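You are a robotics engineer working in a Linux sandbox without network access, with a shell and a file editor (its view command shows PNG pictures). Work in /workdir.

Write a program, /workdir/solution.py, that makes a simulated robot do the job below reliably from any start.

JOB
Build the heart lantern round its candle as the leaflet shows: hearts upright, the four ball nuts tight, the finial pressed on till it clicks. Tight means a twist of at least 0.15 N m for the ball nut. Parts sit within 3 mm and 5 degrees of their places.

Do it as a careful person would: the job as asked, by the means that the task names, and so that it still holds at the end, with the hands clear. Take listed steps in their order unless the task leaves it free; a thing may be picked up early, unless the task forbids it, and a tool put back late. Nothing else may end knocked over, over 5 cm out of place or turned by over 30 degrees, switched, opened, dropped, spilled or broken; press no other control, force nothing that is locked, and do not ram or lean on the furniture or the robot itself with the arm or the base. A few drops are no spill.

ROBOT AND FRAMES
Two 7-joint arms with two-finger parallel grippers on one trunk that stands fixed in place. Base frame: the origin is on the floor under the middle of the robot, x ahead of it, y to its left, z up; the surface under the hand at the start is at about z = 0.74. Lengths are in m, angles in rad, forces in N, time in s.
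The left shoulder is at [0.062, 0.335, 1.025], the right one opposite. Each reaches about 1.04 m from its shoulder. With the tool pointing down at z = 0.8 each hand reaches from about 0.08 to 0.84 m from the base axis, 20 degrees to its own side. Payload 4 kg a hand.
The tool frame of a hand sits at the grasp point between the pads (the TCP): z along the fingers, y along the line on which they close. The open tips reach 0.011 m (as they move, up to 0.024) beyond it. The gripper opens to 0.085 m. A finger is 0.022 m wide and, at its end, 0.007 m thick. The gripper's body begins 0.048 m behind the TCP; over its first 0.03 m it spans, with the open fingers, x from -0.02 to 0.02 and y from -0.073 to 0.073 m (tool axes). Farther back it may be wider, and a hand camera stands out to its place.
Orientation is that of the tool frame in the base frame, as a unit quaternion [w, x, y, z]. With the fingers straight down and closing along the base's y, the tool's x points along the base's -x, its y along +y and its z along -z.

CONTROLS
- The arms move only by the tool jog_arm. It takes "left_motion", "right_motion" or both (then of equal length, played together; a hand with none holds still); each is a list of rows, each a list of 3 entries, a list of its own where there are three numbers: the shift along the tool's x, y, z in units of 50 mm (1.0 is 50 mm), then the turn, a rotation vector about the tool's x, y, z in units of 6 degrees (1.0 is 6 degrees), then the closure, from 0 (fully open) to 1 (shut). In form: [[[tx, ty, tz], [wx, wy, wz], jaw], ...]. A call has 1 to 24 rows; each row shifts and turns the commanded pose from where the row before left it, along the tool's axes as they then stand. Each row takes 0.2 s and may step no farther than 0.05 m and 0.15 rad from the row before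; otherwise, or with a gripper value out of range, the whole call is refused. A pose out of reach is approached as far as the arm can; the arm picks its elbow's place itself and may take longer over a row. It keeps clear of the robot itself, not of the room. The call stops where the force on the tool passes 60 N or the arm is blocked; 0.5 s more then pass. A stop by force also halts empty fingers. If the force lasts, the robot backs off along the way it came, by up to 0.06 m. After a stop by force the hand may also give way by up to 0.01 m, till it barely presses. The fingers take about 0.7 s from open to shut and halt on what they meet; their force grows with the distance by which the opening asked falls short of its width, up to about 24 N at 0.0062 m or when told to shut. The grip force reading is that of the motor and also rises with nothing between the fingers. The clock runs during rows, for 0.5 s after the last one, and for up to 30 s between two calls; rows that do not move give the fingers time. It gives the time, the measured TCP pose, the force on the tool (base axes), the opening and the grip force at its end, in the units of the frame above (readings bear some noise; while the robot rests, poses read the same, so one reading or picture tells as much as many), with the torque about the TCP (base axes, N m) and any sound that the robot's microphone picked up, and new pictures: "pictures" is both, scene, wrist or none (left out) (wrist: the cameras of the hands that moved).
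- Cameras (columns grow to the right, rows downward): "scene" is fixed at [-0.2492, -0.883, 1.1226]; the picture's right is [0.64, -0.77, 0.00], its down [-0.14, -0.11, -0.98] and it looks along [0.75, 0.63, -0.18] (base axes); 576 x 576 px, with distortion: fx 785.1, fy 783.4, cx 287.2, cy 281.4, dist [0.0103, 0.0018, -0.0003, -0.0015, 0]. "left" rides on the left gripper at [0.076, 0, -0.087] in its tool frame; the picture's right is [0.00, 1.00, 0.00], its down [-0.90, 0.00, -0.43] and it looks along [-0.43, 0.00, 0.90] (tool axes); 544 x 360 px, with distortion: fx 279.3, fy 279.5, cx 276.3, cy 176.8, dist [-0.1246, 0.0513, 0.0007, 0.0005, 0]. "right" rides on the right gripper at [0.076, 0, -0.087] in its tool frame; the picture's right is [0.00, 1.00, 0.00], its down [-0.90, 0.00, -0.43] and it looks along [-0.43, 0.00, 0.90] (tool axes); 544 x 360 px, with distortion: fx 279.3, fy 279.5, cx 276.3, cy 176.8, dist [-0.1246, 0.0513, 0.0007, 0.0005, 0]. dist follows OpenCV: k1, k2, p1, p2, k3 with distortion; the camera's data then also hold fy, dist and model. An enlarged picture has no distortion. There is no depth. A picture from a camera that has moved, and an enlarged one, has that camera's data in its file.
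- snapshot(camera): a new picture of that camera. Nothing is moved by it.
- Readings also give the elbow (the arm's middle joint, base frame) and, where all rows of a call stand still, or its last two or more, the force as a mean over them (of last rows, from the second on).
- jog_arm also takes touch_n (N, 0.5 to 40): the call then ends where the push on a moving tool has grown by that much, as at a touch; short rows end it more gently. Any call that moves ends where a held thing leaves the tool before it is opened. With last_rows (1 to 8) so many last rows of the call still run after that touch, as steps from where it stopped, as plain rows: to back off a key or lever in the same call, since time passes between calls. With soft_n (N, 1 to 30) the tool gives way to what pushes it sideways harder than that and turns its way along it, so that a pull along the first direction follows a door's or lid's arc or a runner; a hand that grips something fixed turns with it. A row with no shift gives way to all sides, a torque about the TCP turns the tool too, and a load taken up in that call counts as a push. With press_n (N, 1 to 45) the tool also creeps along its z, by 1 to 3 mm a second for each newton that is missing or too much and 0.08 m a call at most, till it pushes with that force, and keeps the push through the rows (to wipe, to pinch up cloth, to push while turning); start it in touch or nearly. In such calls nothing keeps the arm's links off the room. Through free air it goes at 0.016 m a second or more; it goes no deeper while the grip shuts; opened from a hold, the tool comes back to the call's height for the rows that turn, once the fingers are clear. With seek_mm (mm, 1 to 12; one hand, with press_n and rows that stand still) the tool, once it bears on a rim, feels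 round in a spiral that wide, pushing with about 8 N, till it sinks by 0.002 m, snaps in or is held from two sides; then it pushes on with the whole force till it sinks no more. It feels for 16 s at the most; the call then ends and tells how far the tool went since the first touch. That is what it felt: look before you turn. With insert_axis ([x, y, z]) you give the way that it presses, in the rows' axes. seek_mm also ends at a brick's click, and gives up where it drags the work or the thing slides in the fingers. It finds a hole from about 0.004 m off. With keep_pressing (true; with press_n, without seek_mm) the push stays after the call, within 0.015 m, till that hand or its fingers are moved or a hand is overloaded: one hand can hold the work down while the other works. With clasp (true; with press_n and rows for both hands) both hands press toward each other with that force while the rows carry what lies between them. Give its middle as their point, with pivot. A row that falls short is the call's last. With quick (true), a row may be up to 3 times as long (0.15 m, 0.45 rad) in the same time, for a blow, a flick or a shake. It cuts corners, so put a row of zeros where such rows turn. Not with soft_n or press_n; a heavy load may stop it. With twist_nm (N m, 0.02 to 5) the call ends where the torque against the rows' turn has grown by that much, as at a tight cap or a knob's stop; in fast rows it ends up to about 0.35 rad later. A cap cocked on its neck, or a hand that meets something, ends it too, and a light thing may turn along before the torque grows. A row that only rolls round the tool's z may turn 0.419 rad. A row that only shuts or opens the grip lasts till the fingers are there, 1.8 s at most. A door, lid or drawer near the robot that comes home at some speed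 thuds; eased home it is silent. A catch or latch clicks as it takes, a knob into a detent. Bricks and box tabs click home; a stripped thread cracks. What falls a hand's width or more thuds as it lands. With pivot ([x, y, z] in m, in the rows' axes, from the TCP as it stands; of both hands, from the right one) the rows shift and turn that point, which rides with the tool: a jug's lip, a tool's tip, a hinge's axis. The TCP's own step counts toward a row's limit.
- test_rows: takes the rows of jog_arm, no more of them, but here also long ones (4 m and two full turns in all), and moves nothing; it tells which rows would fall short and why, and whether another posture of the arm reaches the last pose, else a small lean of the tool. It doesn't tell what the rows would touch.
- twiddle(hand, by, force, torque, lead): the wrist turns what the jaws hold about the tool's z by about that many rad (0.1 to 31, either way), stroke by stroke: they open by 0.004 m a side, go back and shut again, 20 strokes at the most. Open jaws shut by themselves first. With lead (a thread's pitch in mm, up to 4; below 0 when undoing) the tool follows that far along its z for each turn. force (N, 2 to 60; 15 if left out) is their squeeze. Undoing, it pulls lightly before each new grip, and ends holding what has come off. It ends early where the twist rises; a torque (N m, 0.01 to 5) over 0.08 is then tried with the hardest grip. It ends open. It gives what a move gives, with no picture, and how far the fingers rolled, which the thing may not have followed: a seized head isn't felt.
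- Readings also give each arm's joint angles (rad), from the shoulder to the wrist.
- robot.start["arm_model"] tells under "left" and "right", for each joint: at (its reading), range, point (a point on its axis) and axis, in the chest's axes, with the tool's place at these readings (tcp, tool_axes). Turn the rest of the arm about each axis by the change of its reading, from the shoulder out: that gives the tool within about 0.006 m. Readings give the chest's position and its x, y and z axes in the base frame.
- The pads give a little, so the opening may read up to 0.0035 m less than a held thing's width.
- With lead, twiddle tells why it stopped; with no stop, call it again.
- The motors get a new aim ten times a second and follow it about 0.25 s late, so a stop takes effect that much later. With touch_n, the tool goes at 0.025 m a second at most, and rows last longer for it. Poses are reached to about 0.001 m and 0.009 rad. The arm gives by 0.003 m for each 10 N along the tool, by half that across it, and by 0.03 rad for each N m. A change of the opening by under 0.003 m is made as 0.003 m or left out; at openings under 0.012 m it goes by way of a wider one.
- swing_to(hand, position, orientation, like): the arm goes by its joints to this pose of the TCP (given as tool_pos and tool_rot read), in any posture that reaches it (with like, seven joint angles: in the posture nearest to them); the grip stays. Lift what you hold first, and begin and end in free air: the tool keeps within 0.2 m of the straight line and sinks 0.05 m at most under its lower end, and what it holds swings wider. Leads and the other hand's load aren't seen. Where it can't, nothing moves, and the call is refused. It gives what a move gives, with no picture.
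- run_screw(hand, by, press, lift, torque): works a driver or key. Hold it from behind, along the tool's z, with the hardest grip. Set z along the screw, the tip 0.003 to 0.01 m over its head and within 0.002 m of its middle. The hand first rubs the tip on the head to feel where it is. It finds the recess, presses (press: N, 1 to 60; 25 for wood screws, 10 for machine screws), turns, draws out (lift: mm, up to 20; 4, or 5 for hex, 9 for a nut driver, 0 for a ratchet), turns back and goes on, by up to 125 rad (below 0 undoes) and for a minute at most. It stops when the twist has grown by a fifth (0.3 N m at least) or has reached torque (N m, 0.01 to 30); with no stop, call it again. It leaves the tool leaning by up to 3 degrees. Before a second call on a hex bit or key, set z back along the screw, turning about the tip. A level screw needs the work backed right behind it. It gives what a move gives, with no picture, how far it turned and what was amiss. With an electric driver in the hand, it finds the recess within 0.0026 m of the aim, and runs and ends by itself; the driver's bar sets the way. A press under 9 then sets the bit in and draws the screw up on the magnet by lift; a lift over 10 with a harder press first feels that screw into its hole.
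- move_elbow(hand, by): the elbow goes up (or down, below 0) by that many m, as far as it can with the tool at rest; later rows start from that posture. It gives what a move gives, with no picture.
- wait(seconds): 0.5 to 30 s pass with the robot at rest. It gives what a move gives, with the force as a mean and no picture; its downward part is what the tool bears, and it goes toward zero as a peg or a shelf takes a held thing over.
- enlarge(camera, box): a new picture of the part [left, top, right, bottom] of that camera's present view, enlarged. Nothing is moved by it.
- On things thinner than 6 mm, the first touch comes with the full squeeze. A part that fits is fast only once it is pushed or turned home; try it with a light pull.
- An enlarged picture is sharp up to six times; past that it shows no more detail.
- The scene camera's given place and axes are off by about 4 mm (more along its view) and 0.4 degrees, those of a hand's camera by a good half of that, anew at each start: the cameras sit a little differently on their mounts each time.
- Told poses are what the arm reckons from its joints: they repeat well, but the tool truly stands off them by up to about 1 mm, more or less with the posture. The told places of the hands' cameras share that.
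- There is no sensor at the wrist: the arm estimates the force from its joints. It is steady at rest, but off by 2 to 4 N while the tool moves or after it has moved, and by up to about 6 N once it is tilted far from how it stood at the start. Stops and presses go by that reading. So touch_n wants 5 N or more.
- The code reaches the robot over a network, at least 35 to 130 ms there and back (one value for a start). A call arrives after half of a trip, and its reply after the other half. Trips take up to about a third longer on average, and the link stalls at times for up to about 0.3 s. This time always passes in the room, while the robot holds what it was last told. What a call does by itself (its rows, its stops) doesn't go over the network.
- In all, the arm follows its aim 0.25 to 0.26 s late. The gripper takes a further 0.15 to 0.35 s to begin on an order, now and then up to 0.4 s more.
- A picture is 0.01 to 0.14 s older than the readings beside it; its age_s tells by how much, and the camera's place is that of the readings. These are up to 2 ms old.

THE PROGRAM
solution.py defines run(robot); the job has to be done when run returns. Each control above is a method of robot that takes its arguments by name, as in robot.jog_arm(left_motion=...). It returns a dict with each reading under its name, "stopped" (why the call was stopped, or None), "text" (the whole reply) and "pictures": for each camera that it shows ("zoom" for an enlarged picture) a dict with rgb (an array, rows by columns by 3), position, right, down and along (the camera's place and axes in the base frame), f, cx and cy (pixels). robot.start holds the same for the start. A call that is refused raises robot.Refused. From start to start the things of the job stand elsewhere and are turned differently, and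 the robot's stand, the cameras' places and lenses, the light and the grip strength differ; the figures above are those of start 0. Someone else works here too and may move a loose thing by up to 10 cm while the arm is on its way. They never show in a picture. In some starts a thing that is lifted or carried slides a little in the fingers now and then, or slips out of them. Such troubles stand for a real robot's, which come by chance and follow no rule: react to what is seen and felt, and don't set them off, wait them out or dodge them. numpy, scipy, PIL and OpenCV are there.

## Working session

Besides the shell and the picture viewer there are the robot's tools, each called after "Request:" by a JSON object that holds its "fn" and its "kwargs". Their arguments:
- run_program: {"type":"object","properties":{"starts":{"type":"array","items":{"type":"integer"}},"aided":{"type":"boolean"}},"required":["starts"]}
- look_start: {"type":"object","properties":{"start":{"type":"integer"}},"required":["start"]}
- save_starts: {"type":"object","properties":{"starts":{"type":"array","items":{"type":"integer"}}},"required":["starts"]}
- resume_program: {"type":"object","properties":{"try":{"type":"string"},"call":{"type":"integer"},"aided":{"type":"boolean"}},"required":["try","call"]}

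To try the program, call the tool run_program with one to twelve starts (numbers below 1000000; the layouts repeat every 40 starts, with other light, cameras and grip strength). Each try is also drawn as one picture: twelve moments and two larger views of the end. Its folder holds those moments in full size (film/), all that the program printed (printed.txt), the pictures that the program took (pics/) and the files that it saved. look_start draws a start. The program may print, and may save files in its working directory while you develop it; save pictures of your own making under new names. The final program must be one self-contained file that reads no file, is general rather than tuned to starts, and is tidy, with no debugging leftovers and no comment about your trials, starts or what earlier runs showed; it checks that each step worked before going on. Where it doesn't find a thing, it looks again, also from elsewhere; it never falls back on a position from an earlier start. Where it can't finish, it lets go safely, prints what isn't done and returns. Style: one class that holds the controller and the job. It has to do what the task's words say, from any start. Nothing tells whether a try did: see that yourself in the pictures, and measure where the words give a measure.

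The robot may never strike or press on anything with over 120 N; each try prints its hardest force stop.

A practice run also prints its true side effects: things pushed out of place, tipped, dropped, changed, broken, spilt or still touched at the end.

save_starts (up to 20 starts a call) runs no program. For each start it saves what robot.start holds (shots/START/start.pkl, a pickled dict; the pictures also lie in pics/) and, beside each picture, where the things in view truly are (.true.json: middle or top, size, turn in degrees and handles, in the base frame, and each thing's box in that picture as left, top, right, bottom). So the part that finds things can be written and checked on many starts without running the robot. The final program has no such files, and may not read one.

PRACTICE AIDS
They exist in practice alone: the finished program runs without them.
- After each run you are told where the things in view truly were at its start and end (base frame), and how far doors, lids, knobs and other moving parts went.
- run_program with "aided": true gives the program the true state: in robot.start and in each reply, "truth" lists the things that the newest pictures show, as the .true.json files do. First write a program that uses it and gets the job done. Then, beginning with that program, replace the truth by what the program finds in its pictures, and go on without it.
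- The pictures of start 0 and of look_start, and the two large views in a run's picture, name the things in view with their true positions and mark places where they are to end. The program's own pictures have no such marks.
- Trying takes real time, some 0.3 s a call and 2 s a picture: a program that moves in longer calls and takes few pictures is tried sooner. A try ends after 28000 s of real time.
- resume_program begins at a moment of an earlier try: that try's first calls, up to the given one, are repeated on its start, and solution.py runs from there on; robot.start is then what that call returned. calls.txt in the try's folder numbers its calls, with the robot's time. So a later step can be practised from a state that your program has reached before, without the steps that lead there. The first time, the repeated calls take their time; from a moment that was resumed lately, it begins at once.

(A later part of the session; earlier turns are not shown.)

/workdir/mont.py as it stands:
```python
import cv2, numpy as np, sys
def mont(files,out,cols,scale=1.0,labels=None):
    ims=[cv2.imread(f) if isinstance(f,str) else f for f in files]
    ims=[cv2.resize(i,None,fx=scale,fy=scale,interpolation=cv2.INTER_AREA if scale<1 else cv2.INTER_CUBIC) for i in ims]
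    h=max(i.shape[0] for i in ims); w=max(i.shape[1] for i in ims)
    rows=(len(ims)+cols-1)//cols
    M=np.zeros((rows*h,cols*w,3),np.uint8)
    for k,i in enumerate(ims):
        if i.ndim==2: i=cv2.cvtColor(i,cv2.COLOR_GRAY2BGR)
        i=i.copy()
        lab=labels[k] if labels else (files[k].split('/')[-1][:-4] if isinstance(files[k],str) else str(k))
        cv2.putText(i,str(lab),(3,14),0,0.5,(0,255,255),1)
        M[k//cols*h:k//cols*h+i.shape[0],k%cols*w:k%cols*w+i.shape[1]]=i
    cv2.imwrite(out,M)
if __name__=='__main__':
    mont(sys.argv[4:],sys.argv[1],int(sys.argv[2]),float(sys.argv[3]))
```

Request:
{"fn": "resume_program", "kwargs": {"try": "028_start18", "call": 204, "aided": true}}

```text
start 18: the program ran to its end; ended at 339 s after 16 calls; force stops 0; side effects: none; picture: runs/030_start18/film.png
truly, at the start (base frame, m): lantern base middle [0.576, -0.009, 0.749], turned 96.0 degrees; corner post middle [0.617, 0.493, 0.821], turned -84.0 degrees; red heart panel middle [0.682, -0.228, 0.807], turned -97.0 degrees; corner post middle [0.623, 0.436, 0.821], turned -84.0 degrees; pink heart panel middle [0.667, -0.355, 0.807], turned -97.0 degrees; corner post middle [0.629, 0.378, 0.821], turned -84.0 degrees; red heart panel middle [0.612, -0.348, 0.807], turned -97.0 degrees; corner post middle [0.635, 0.32, 0.821], turned -84.0 degrees; pink heart panel middle [0.628, -0.221, 0.807], turned -97.0 degrees; gold candle cup middle [0.531, 0.397, 0.769], turned -84.0 degrees; battery pillar candle middle [0.401, 0.171, 0.784], turned 29.0 degrees; lantern roof middle [0.489, -0.269, 0.787], turned -97.0 degrees; ball nut middle [0.37, 0.417, 0.751], turned 128.0 degrees; ball nut middle [0.469, 0.458, 0.766],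 turned 168.0 degrees; ball nut middle [0.536, 0.177, 0.751], turned -47.0 degrees; ball nut middle [0.479, 0.344, 0.766], turned 177.0 degrees
truly, at the end (base frame, m): lantern base middle [0.514, -0.019, 0.749], turned 75.0 degrees; corner post middle [0.475, 0.049, 0.824], turned 75.0 degrees; red heart panel middle [0.682, -0.228, 0.807], turned -97.0 degrees; corner post middle [0.584, 0.019, 0.825], turned -14.0 degrees; pink heart panel middle [0.667, -0.355, 0.807], turned -97.0 degrees; corner post middle [0.557, -0.095, 0.827], turned -106.0 degrees; red heart panel middle [0.568, 0.066, 0.804], turned 51.0 degrees; corner post middle [0.446, -0.057, 0.824], turned 164.0 degrees; pink heart panel middle [0.628, -0.221, 0.807], turned -97.0 degrees; gold candle cup middle [0.514, -0.02, 0.759], turned 173.0 degrees; battery pillar candle middle [0.514, -0.02, 0.793], turned 16.0 degrees; lantern roof middle [0.489, -0.269, 0.787], turned -97.0 degrees; ball nut middle [0.469, 0.458, 0.766], turned 168.0 degrees; ball nut middle [0.536, 0.177, 0.751], turned -47.0 degrees; ball nut middle [0.479, 0.344, 0.766], turned 177.0 degrees; heart finial middle [0.685, 0.118, 0.747], turned -79.0 degrees
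      bas(514,-19,749|0) pos(475,49,824|0) pos(581,19,824|0) pos(555,-100,827|11) pan(558,-17,837|42) pos(446,-57,824|0)
  #206 t321 r  (557.8,-0.1,877.4) y89.7 t0.3 F [0.2, 1.9, 0.6] Mz 0.01 w22.0 q-0.1,1.0   
      bas(514,-19,749|0) pos(475,49,824|0) pos(584,19,825|2) pos(557,-95,827|7) pan(568,66,804|104) pos(446,-57,824|0)
  #207 t323 r  (557.6,-0.0,928.2) y89.6 t0.5 F [0.3, 1.4, -2.4] Mz 0.0 w22.0 q-0.1,1.0   
      bas(514,-19,749|0) pos(475,49,824|0) pos(584,19,825|2) pos(557,-95,827|7) pan(568,66,804|104) pos(446,-57,824|0)
  #208 t324 r  (557.7,-0.0,947.4) y89.7 t0.4 F [-1.3, 1.9, -1.8] Mz 0.02 w22.0 q-0.1,1.0   
      bas(514,-19,749|0) pos(475,49,824|0) pos(584,19,825|2) pos(557,-95,827|7) pan(568,66,804|104) pos(446,-57,824|0)
  #209 t328 r wait (557.9,0.3,947.7) y89.7 t0.4 F [-1.3, 1.8, -1.5] Mz 0.04 w22.0 q-0.1,1.0 {'seconds': 3}  
      bas(514,-19,749|0) pos(475,49,824|0) pos(584,19,825|2) pos(557,-95,827|7) pan(568,66,804|104) pos(446,-57,824|0)
  #210 t331 r wait (557.9,0.3,947.7) y89.7 t0.4 F [-1.2, 1.9, -1.7] Mz 0.04 w22.0 q-0.1,1.0 {'seconds': 3}  
      bas(514,-19,749|0) pos(475,49,824|0) pos(584,19,825|2) pos(557,-95,827|7) pan(568,66,804|104) pos(446,-57,824|0)
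  #211 t335 r wait (557.9,0.3,947.7) y89.7 t0.4 F [-1.1, 2.1, -1.9] Mz 0.04 w22.0 q-0.1,1.0 {'seconds': 3}  
      bas(514,-19,749|0) pos(475,49,824|0) pos(584,19,825|2) pos(557,-95,827|7) pan(568,66,804|104) pos(446,-57,824|0)
  #212 t339 r wait (557.9,0.3,947.7) y89.7 t0.4 F [-1.3, 1.8, -1.9] Mz 0.05 w22.0 q-0.1,1.0 {'seconds': 3}  
      bas(514,-19,749|0) pos(475,49,824|0) pos(584,19,825|2) pos(557,-95,827|7) pan(568,66,804|104) pos(446,-57,824|0)
```

```bash
cd /workdir && ls runs/030_start18/pics | grep png | head; python3 mont.py v/a.png 3 1 $(ls runs/030_start18/pics/*.png | sort -V | grep -v "/000_" | head -3); ls runs/029_start18/pics | grep png | head -20
```

```text
243_zoom.png
244_right.png
246_zoom.png
248_zoom.png
250_zoom.png
252_zoom.png
254_zoom.png
257_zoom.png
259_zoom.png
227_zoom.png
236_zoom.png
237_zoom.png
239_zoom.png
241_zoom.png
243_zoom.png
245_zoom.png
247_zoom.png
249_zoom.png
252_zoom.png
254_zoom.png
255_zoom.png
257_zoom.png
259_zoom.png
261_zoom.png
263_zoom.png
```

View /workdir/v/a.png

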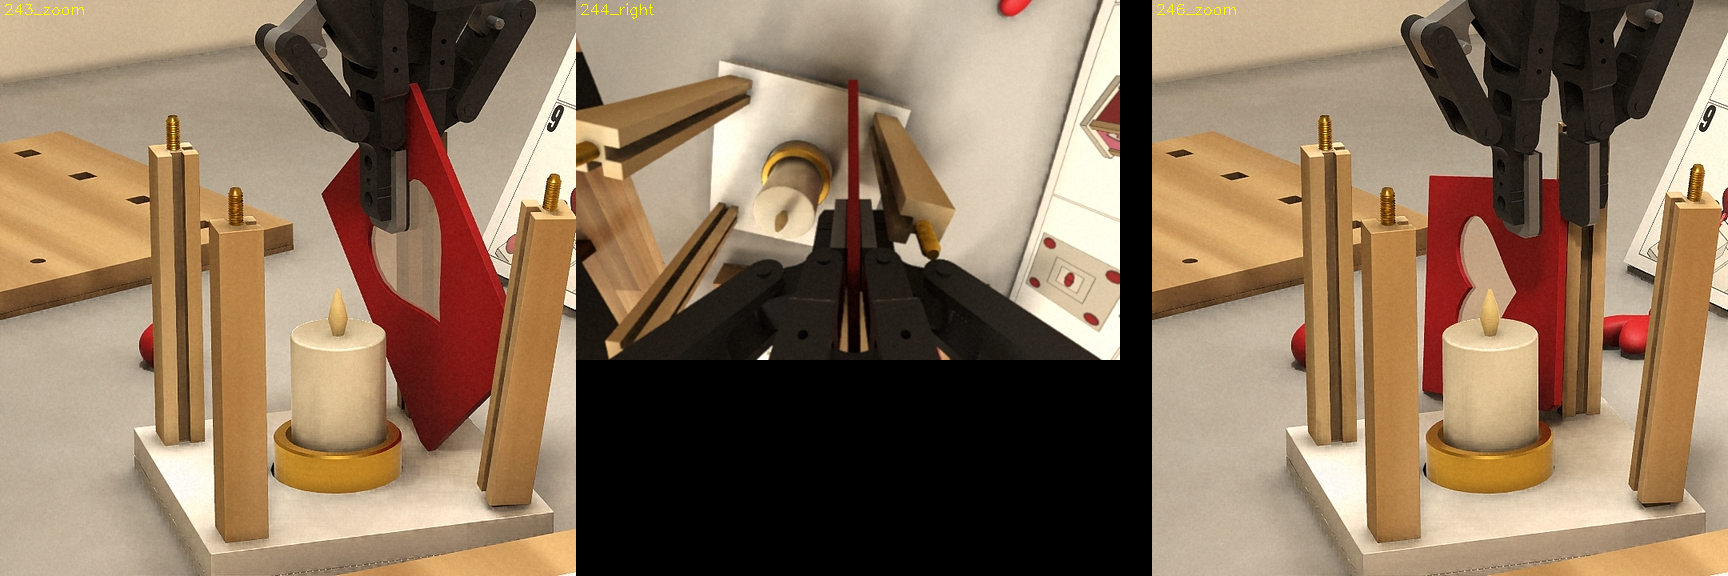

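```bash
cd /workdir && wc -l src/*.py && cat build.py ed.py
```

```text
  227 src/10_head.py
   78 src/20_kit.py
  206 src/30_motion.py
  199 src/40_vision.py
  225 src/50_find.py
  157 src/60_handle.py
  115 src/70_job.py
  184 src/80_top.py
   62 src/90_run.py
 1453 total
import glob,sys
src=''.join(open(f).read() for f in sorted(glob.glob('/workdir/src/*.py')))
open('/workdir/lantern.py','w').write(src)
if len(sys.argv)>1:
    src+='\n\n'+open('/workdir/dev.py').read()+'\n\n'+open(sys.argv[1]).read()
open('/workdir/solution.py','w').write(src)
compile(src,'solution.py','exec')
import re
def sub(f,a,b,n=1):
    s=open(f).read(); assert s.count(a)>=1,(f,a)
    if n==1: assert s.count(a)==1,(f,a,s.count(a))
    open(f,'w').write(s.replace(a,b))
def between(f,a,b,new):
    s=open(f).read(); i=s.index(a); j=s.index(b,i) if b else len(s); open(f,'w').write(s[:i]+new+s[j:])
H,K,M,V,F,G,J,T,R=['/workdir/src/%s.py'%n for n in '10_head 20_kit 30_motion 40_vision 50_find 60_handle 70_job 80_top 90_run'.split()]
```

```bash
cd /workdir && cat src/10_head.py src/20_kit.py
```

```text
"""Builds the heart lantern round its candle, step by step as the leaflet shows."""

from itertools import product
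from types import SimpleNamespace

import cv2
import numpy as np
from scipy.ndimage import map_coordinates
from scipy.optimize import least_squares
from scipy.spatial.transform import Rotation

MM = 0.001
DEG = np.pi / 180
UP = np.array([0.0, 0.0, 1.0])
TABLE = 0.74
HANDS = ("left", "right")
OTHER = {"left": "right", "right": "left"}
ALL_ROUND = np.arange(24) * np.pi / 12
QUARTERS = np.arange(4) * np.pi / 2


# ---------------------------------------------------------------- geometry

def turn(vector):
    return cv2.Rodrigues(np.array(vector, float))[0]


def turn_of(matrix):
    return Rotation.from_matrix(matrix[:3, :3]).as_rotvec()


def frame(place=(0, 0, 0), rotation=None, yaw=0.0):
    pose = np.eye(4)
    pose[:3, :3] = turn(yaw * UP) if rotation is None else rotation
    pose[:3, 3] = place
    return pose


def inverse(pose):
    return frame(-pose[:3, :3].T @ pose[:3, 3], pose[:3, :3].T)


def apply(pose, points):
    return np.asarray(points) @ pose[:3, :3].T + pose[:3, 3]


def raised(pose, height):
    return frame(height * UP) @ pose


def yaw_of(pose):
    return np.arctan2(pose[1, 0], pose[0, 0])


def tilt_of(pose):
    return np.arccos(np.clip(pose[2, 2], -1, 1))


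def wrap(angle, period=2 * np.pi):
    return (angle + period / 2) % period - period / 2


def apart(a, b):
    """Level distance between two poses."""
    return np.linalg.norm(a[:2, 3] - b[:2, 3])


def gap(a, b):
    """The distance and the angle between two poses."""
    return np.linalg.norm(a[:3, 3] - b[:3, 3]), np.linalg.norm(turn_of(inverse(a) @ b))


def blend(a, b, part):
    """The pose that lies part of the way from a to b."""
    change = inverse(a) @ b
    return a @ frame(part * change[:3, 3], turn(part * turn_of(change)))


def align(a, b):
    """The smallest rotation that turns direction a into direction b."""
    axis = np.cross(a, b)
    size = np.linalg.norm(axis)
    return turn(axis / max(size, 1e-12) * np.arctan2(size, np.dot(a, b)))


def downward(place, yaw=0.0, pitch=0.0):
    """A tool pose with the fingers down; a positive pitch lowers the camera's side."""
    return frame(place, turn(yaw * UP) @ turn([0, np.pi - pitch, 0]))


def disc(radius, z=0.0, x=0.0, y=0.0, count=48):
    angle = np.arange(count) * 2 * np.pi / count
    return np.column_stack([x + radius * np.cos(angle), y + radius * np.sin(angle),
                            np.full(count, z)]) * MM


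def drum(radius, height):
    """A cylinder with chamfered rims."""
    return np.vstack([disc(radius - 1), disc(radius, 1), disc(radius, height - 1), disc(radius - 1, height)])


def corners(xs, ys, zs):
    return lattice(xs, ys, zs) * MM


def square(half, z=0.0, x=0.0, y=0.0):
    return corners((x - half, x + half), (y - half, y + half), (z,))


def ball(radius, count=500):
    z = (2 * np.arange(count) + 1) / count - 1
    angle, ring = np.arange(count) * np.pi * (3 - 5 ** 0.5), np.sqrt(1 - z * z)
    return np.column_stack([ring * np.cos(angle), ring * np.sin(angle), z]) * radius * MM


def block(xs, ys, zs, rounding=0.0):
    """A solid between these bounds (mm), its upright edges rounded: (middle, half size, rounding)."""
    low, high = np.sort([xs, ys, zs], axis=1).T * MM
    return (low + high) / 2, (high - low) / 2, rounding * MM


def pillar(half, zs, rounded=False):
    return block((-half, half), (-half, half), zs, half if rounded else 0.0)


def filling(solid, spacing=0.009):
    """Points all over a solid's surface."""
    middle, half, rounding = solid
    points = lattice(*[np.linspace(-h, h, int(2 * h / spacing) + 2) for h in half])
    points = points[(abs(points) > half - 1e-9).any(1)]
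    if rounding:
        points[:, :2] *= rounding / np.maximum(np.hypot(*points[:, :2].T), rounding)[:, None]
    return points + middle


def distance(points, pose, solid):
    """Signed distance of points from a solid that stands at pose."""
    middle, half, rounding = solid
    out = abs(apply(inverse(pose), points) - middle) - half
    flat = out[..., :2] + rounding
    side = np.linalg.norm(np.maximum(flat, 0), axis=-1) + np.minimum(flat.max(-1), 0) - rounding
    return (np.hypot(np.maximum(side, 0), np.maximum(out[..., 2], 0))
            + np.minimum(np.maximum(side, out[..., 2]), 0))


def shadowed(eye, points, pose, solid, margin):
    """Which points a solid hides from the eye."""
    middle, half, _ = solid
    start = apply(inverse(pose), eye) - middle
    ray = apply(inverse(pose), points) - middle - start + 1e-12
    a, b = (-half - margin - start) / ray, (half + margin - start) / ray
    enter, leave = np.minimum(a, b).max(-1), np.maximum(a, b).min(-1)
    return (enter < leave) & (leave > 0) & (enter < 1 - 3 * margin / np.linalg.norm(ray, axis=-1))


def span(reach, step):
    """Steps from -reach to reach."""
    return np.arange(-round(reach / step), round(reach / step) + 1) * step


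def lattice(*axes):
    """All points with their coordinates from these ranges."""
    return np.stack(np.meshgrid(*axes, indexing="ij"), -1).reshape(-1, len(axes))


def steepest(layers):
    """The gradient, as a complex number, of whichever layer changes the most at each place."""
    slopes = np.array([np.gradient(layer, axis=0) + 1j * np.gradient(layer, axis=1) for layer in layers])
    return np.take_along_axis(slopes, abs(slopes).argmax(0)[None], 0)[0]


def trace(clouds, flats, spacing):
    """Points and short tangents along the joint outline of convex clouds; flats are their images."""
    rings = [cv2.convexHull(np.float32(flat), returnPoints=False)[:, 0] for flat in flats]
    rings = [np.r_[ring, ring[0]] for ring in rings]
    points, tangents = [], []
    for cloud, flat, ring in zip(clouds, flats, rings):
        run = np.r_[0, np.cumsum(np.linalg.norm(np.diff(flat[ring], axis=0), axis=1))]
        count = int(np.clip(run[-1] / spacing, 12, 600))
        along = (np.arange(count) + 0.5) / count * run[-1]
        here, ahead, behind = (
            np.column_stack([np.interp((along + offset) % run[-1], run, values)
                             for values in np.hstack([cloud, flat])[ring].T]) for offset in (0, 0.3, -0.3))
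        free = np.ones(count, bool)
        for other, hull in zip(flats, rings):
            if other is not flat:
                side, way = np.diff(other[hull], axis=0), here[:, None, 3:] - other[hull[:-1]]
                free &= (side[:, 0] * way[..., 1] < side[:, 1] * way[..., 0]).any(1)
        points.append(here[free, :3])
        tangents.append((ahead - behind)[free, :3])
    return np.vstack(points), np.vstack(tangents)


# ---------------------------------------------------------------- the gripper

OPENING = 0.0853
CAMERA = frame([0.0757, 0, -0.0866], turn([0, -25.5 * DEG, 0]) @ turn(90 * DEG * UP))


def tip_reach(width):
    """How far the fingertips reach beyond the TCP at this opening."""
    return np.sqrt(0.0575 ** 2 - (width / 2 - 0.0057) ** 2) - 0.033


def hand_solids(width):
    """The fingers, palm, cameras and wrist, in the tool frame."""
    pad, tip = width / 2 / MM, tip_reach(width) / MM
    knuckle = 64 + 10 * width / OPENING
    solids = [block((-21, 21), (-43, 43), (-103, -48)), pillar(39, (-220, -103), True),
              block((-56, -32), (-18, 18), (-121, -82)), block((30, 100), (-14, 14), (-125, -86)),
              block((30, 82), (-47, 47), (-173, -148)), pillar(47, (-350, -220), True)]
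    for side in (-1, 1):
        for half, inner, outer, zs in ((11, pad, pad + 7.5, (tip - 38, tip)),
                                       (11, pad + 7, pad + 14, (tip - 38, tip - 6)),
                                       (20, max(pad - 4, 1), pad + 14, (tip - 68, tip - 38)),
                                       (14, pad, min(pad + 36, knuckle), (tip - 62, tip - 38)),
                                       (14, 35, knuckle, (-98, tip - 62))):
            solids.append(block((-half, half), (side * inner, side * outer), zs))
    return solids


def pinch(height, width, yaw, pitch):
    """The tool pose, from a round thing's middle, that takes it there with the fingertips clear of the ground."""
    room, slope = height - 1.5 * MM, abs(np.sin(pitch))
    inset = min(0.011, 0.4 * room / max(slope, 0.01))
    depth = min((room - inset * slope) / np.cos(pitch), 0.0055)
    return downward([0, 0, 0], yaw, pitch) @ frame([np.sign(pitch) * (inset - 0.011), 0, depth - tip_reach(width)])

# ---------------------------------------------------------------- the kit (mm)
# A part's origin is the middle of its foot; a nut's is the middle of its ball, and the
# finial's lies between its lobes. A post's grooves face its +x and +y, a panel's front its -y.

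CORNERS = [(-55, -55), (55, -55), (55, 55), (-55, 55)]
PANEL = [block((-50.5, 50.5), (-2, 2), (0, 128))]
SOLIDS = {
    "leaflet": [block((-3, 40), (-215, 215), (0, 303))],
    "post rack": [block((-140, 140), (-115, 115), (0, 15))],
    "panel rack": [block((-150, 150), (-125, 125), (0, 30))],
    "base": [pillar(72, (0, 18))],
    "cup": [pillar(27, (0, 29), True)],
    "candle": [pillar(20, (0, 70), True), pillar(5, (70, 89), True)],
    "post": [pillar(5, (0, 12)), pillar(9, (12, 141)), pillar(3, (141, 156), True)],
    "red panel": PANEL,
    "pink panel": PANEL,
    "roof": [pillar(72, (0, 8)), pillar(34, (8, 14)), pillar(20, (14, 34))],
    "nut": [pillar(12, (-9, 12), True)],
    "finial": [block((-18, 18), (-7, 7), (-20, 8)), pillar(8, (-30, -20), True),
               pillar(3, (-39, -30), True)],
}

# Outlines to be found in pictures: (clouds of points whose convex hulls make up the shape, colour,
# +1 where the inside has more of that colour, -1 where it has less, 0 where either may be).
LOBE = np.vstack([ball(1) * [8.7, 7, 11.6] @ turn([0, -25.5 * DEG, 0]) + [0.0082, 0, -0.0033], -0.0244 * UP])
LOBES = [LOBE, LOBE * [-1, 1, 1]]
LEAN = turn([0, 31 * DEG, 0])
COLLAR = np.vstack([disc(8, -30), disc(8, -27), disc(4, -24)])
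POST_TOP = [corners(xs, ys, (141,)) for xs, ys in (((-9, 9), (-9, -2.6)), ((-9, -2.6), (-8.9, 9)),
                                                   ((-3, 4), (-3, 4)), ((2.6, 9), (2.6, 9)))]
PANEL_OUTLINE = ([([corners((-50.5, 50.5), (-2, 2), zs)], "red", 0) for zs in ((128,), (6, 128))]
                 + [([corners((x,), (-1.2, 1.2), (128,))], "red", 0) for x in (-50.5, 50.5)])
PANEL_ENDS = {side: [([corners((side * 50.5, side * 10), (-2, 2), (6, 128))], "red", 1),
                     ([corners((side * 50.5,), (-1.2, 1.2), (6,))], "red", 0),
                     ([corners((side * 50.5,), (-1.2, 1.2), (128,))], "any", 0)] for side in (-1, 1)}
OUTLINES = {
    "table": [([corners((0, 40), (-300, 300), (0,))], "white", 1)],
    "leaflet": [([corners((0, 60), (-210, 210), (0,)) @ LEAN], "white", 1)],
    "post rack": [([corners((-140, 140), (-115, 115), (15,))], "warm", 1)],
    "panel rack": [([corners((-150, 150), (-125, 125), (30,))], "warm", 1)],
    "base": [([square(72, 18)], "white", 1), ([disc(27.6, 18)], "white", -1)]
    + [([square(5.3, 18, x, y)], "white", -1) for x, y in CORNERS],
    "roof": [([square(72, 8)], "white", 1)] + [([disc(3.6, 8, x, y)], "white", -1) for x, y in CORNERS],
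    "cup": [([disc(26, 29)], "any", 0), ([disc(22, 29)], "any", 0), ([drum(27, 29)], "any", 0)],
    "candle": [([disc(19, 70)], "any", 0), ([drum(20, 70)], "any", 0)],
    "post": [(POST_TOP, "any", 0), ([corners((-9, 9), (-9, 9), (12, 141))], "any", 0)],
    "red panel": PANEL_OUTLINE,
    "pink panel": PANEL_OUTLINE,
    "stud": [([np.vstack([disc(3), disc(3, 5.5), disc(2, 7)])], "warm", 1)],
    "nut": [([ball(11.7)], "red", 1)],
    "finial": [(LOBES + [COLLAR, np.vstack([disc(4, -24), disc(4, -14)])], "red", 1)],
}

# How things rest on a level surface, the yaws (degrees) to try, and the least match that counts.
STANCES = {"leaflet": frame(rotation=LEAN), "nut": frame([0, 0, 0.009]),
           "finial": frame([0, 0, 0.007], turn([92.3 * DEG, 0, 0]))}
YAWS = {"leaflet": range(-24, 25, 2), "post rack": range(-30, 31, 2), "panel rack": range(-30, 31, 2),
        "base": range(-45, 45, 3), "roof": range(-45, 45, 3), "finial": range(0, 360, 10)}
MATCH = {"table": 0.15, "leaflet": 0.2, "post rack": 0.45, "panel rack": 0.45, "cup": 0.4}
TALL = {"candle": (0,), "post": range(-40, 41, 10), "red panel": range(-60, 61, 3), "pink panel": range(-60, 61, 3)}
PLAY = {"cup": (3, 3, 0, 0, 0, 0), "candle": (3, 3, 0, 0, 0, 0), "nut": (3, 3, 0, 0, 0, 0),
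        "finial": (3, 3, 0, 0, 0, 6), "post": (3, 3, 0, 0, 0, 2), "red panel": (2, 2, 0, 0, 0, 1),
        "pink panel": (2, 2, 0, 0, 0, 1)}
GRIPS = {"base": (0.066, 0.0467), "cup": (0.072, 0.054), "candle": (0.058, 0.04), "post": (0.034, 0.018),
         "red panel": (0.022, 0.004), "pink panel": (0.022, 0.004), "roof": (0.058, 0.039), "nut": (0.04, 0.024),
         "finial": (0.052, 0.0352)}
LIFTS = {"post": 0.016, "red panel": 0.03, "pink panel": 0.03}
COLOURS = {"white": [(0, 0.3, 0.7)], "warm": [(1, 0, -1)], "red": [(1, -1.6, 0.6)], "any": np.eye(3)}


def tipped(tilt):
    """The pose of a nut that lies on its side, its hole toward +x."""
    return frame([0, 0, 0.0113], turn([0, -tilt, 0]))


class Trouble(Exception):
    """A step didn't work out."""
```

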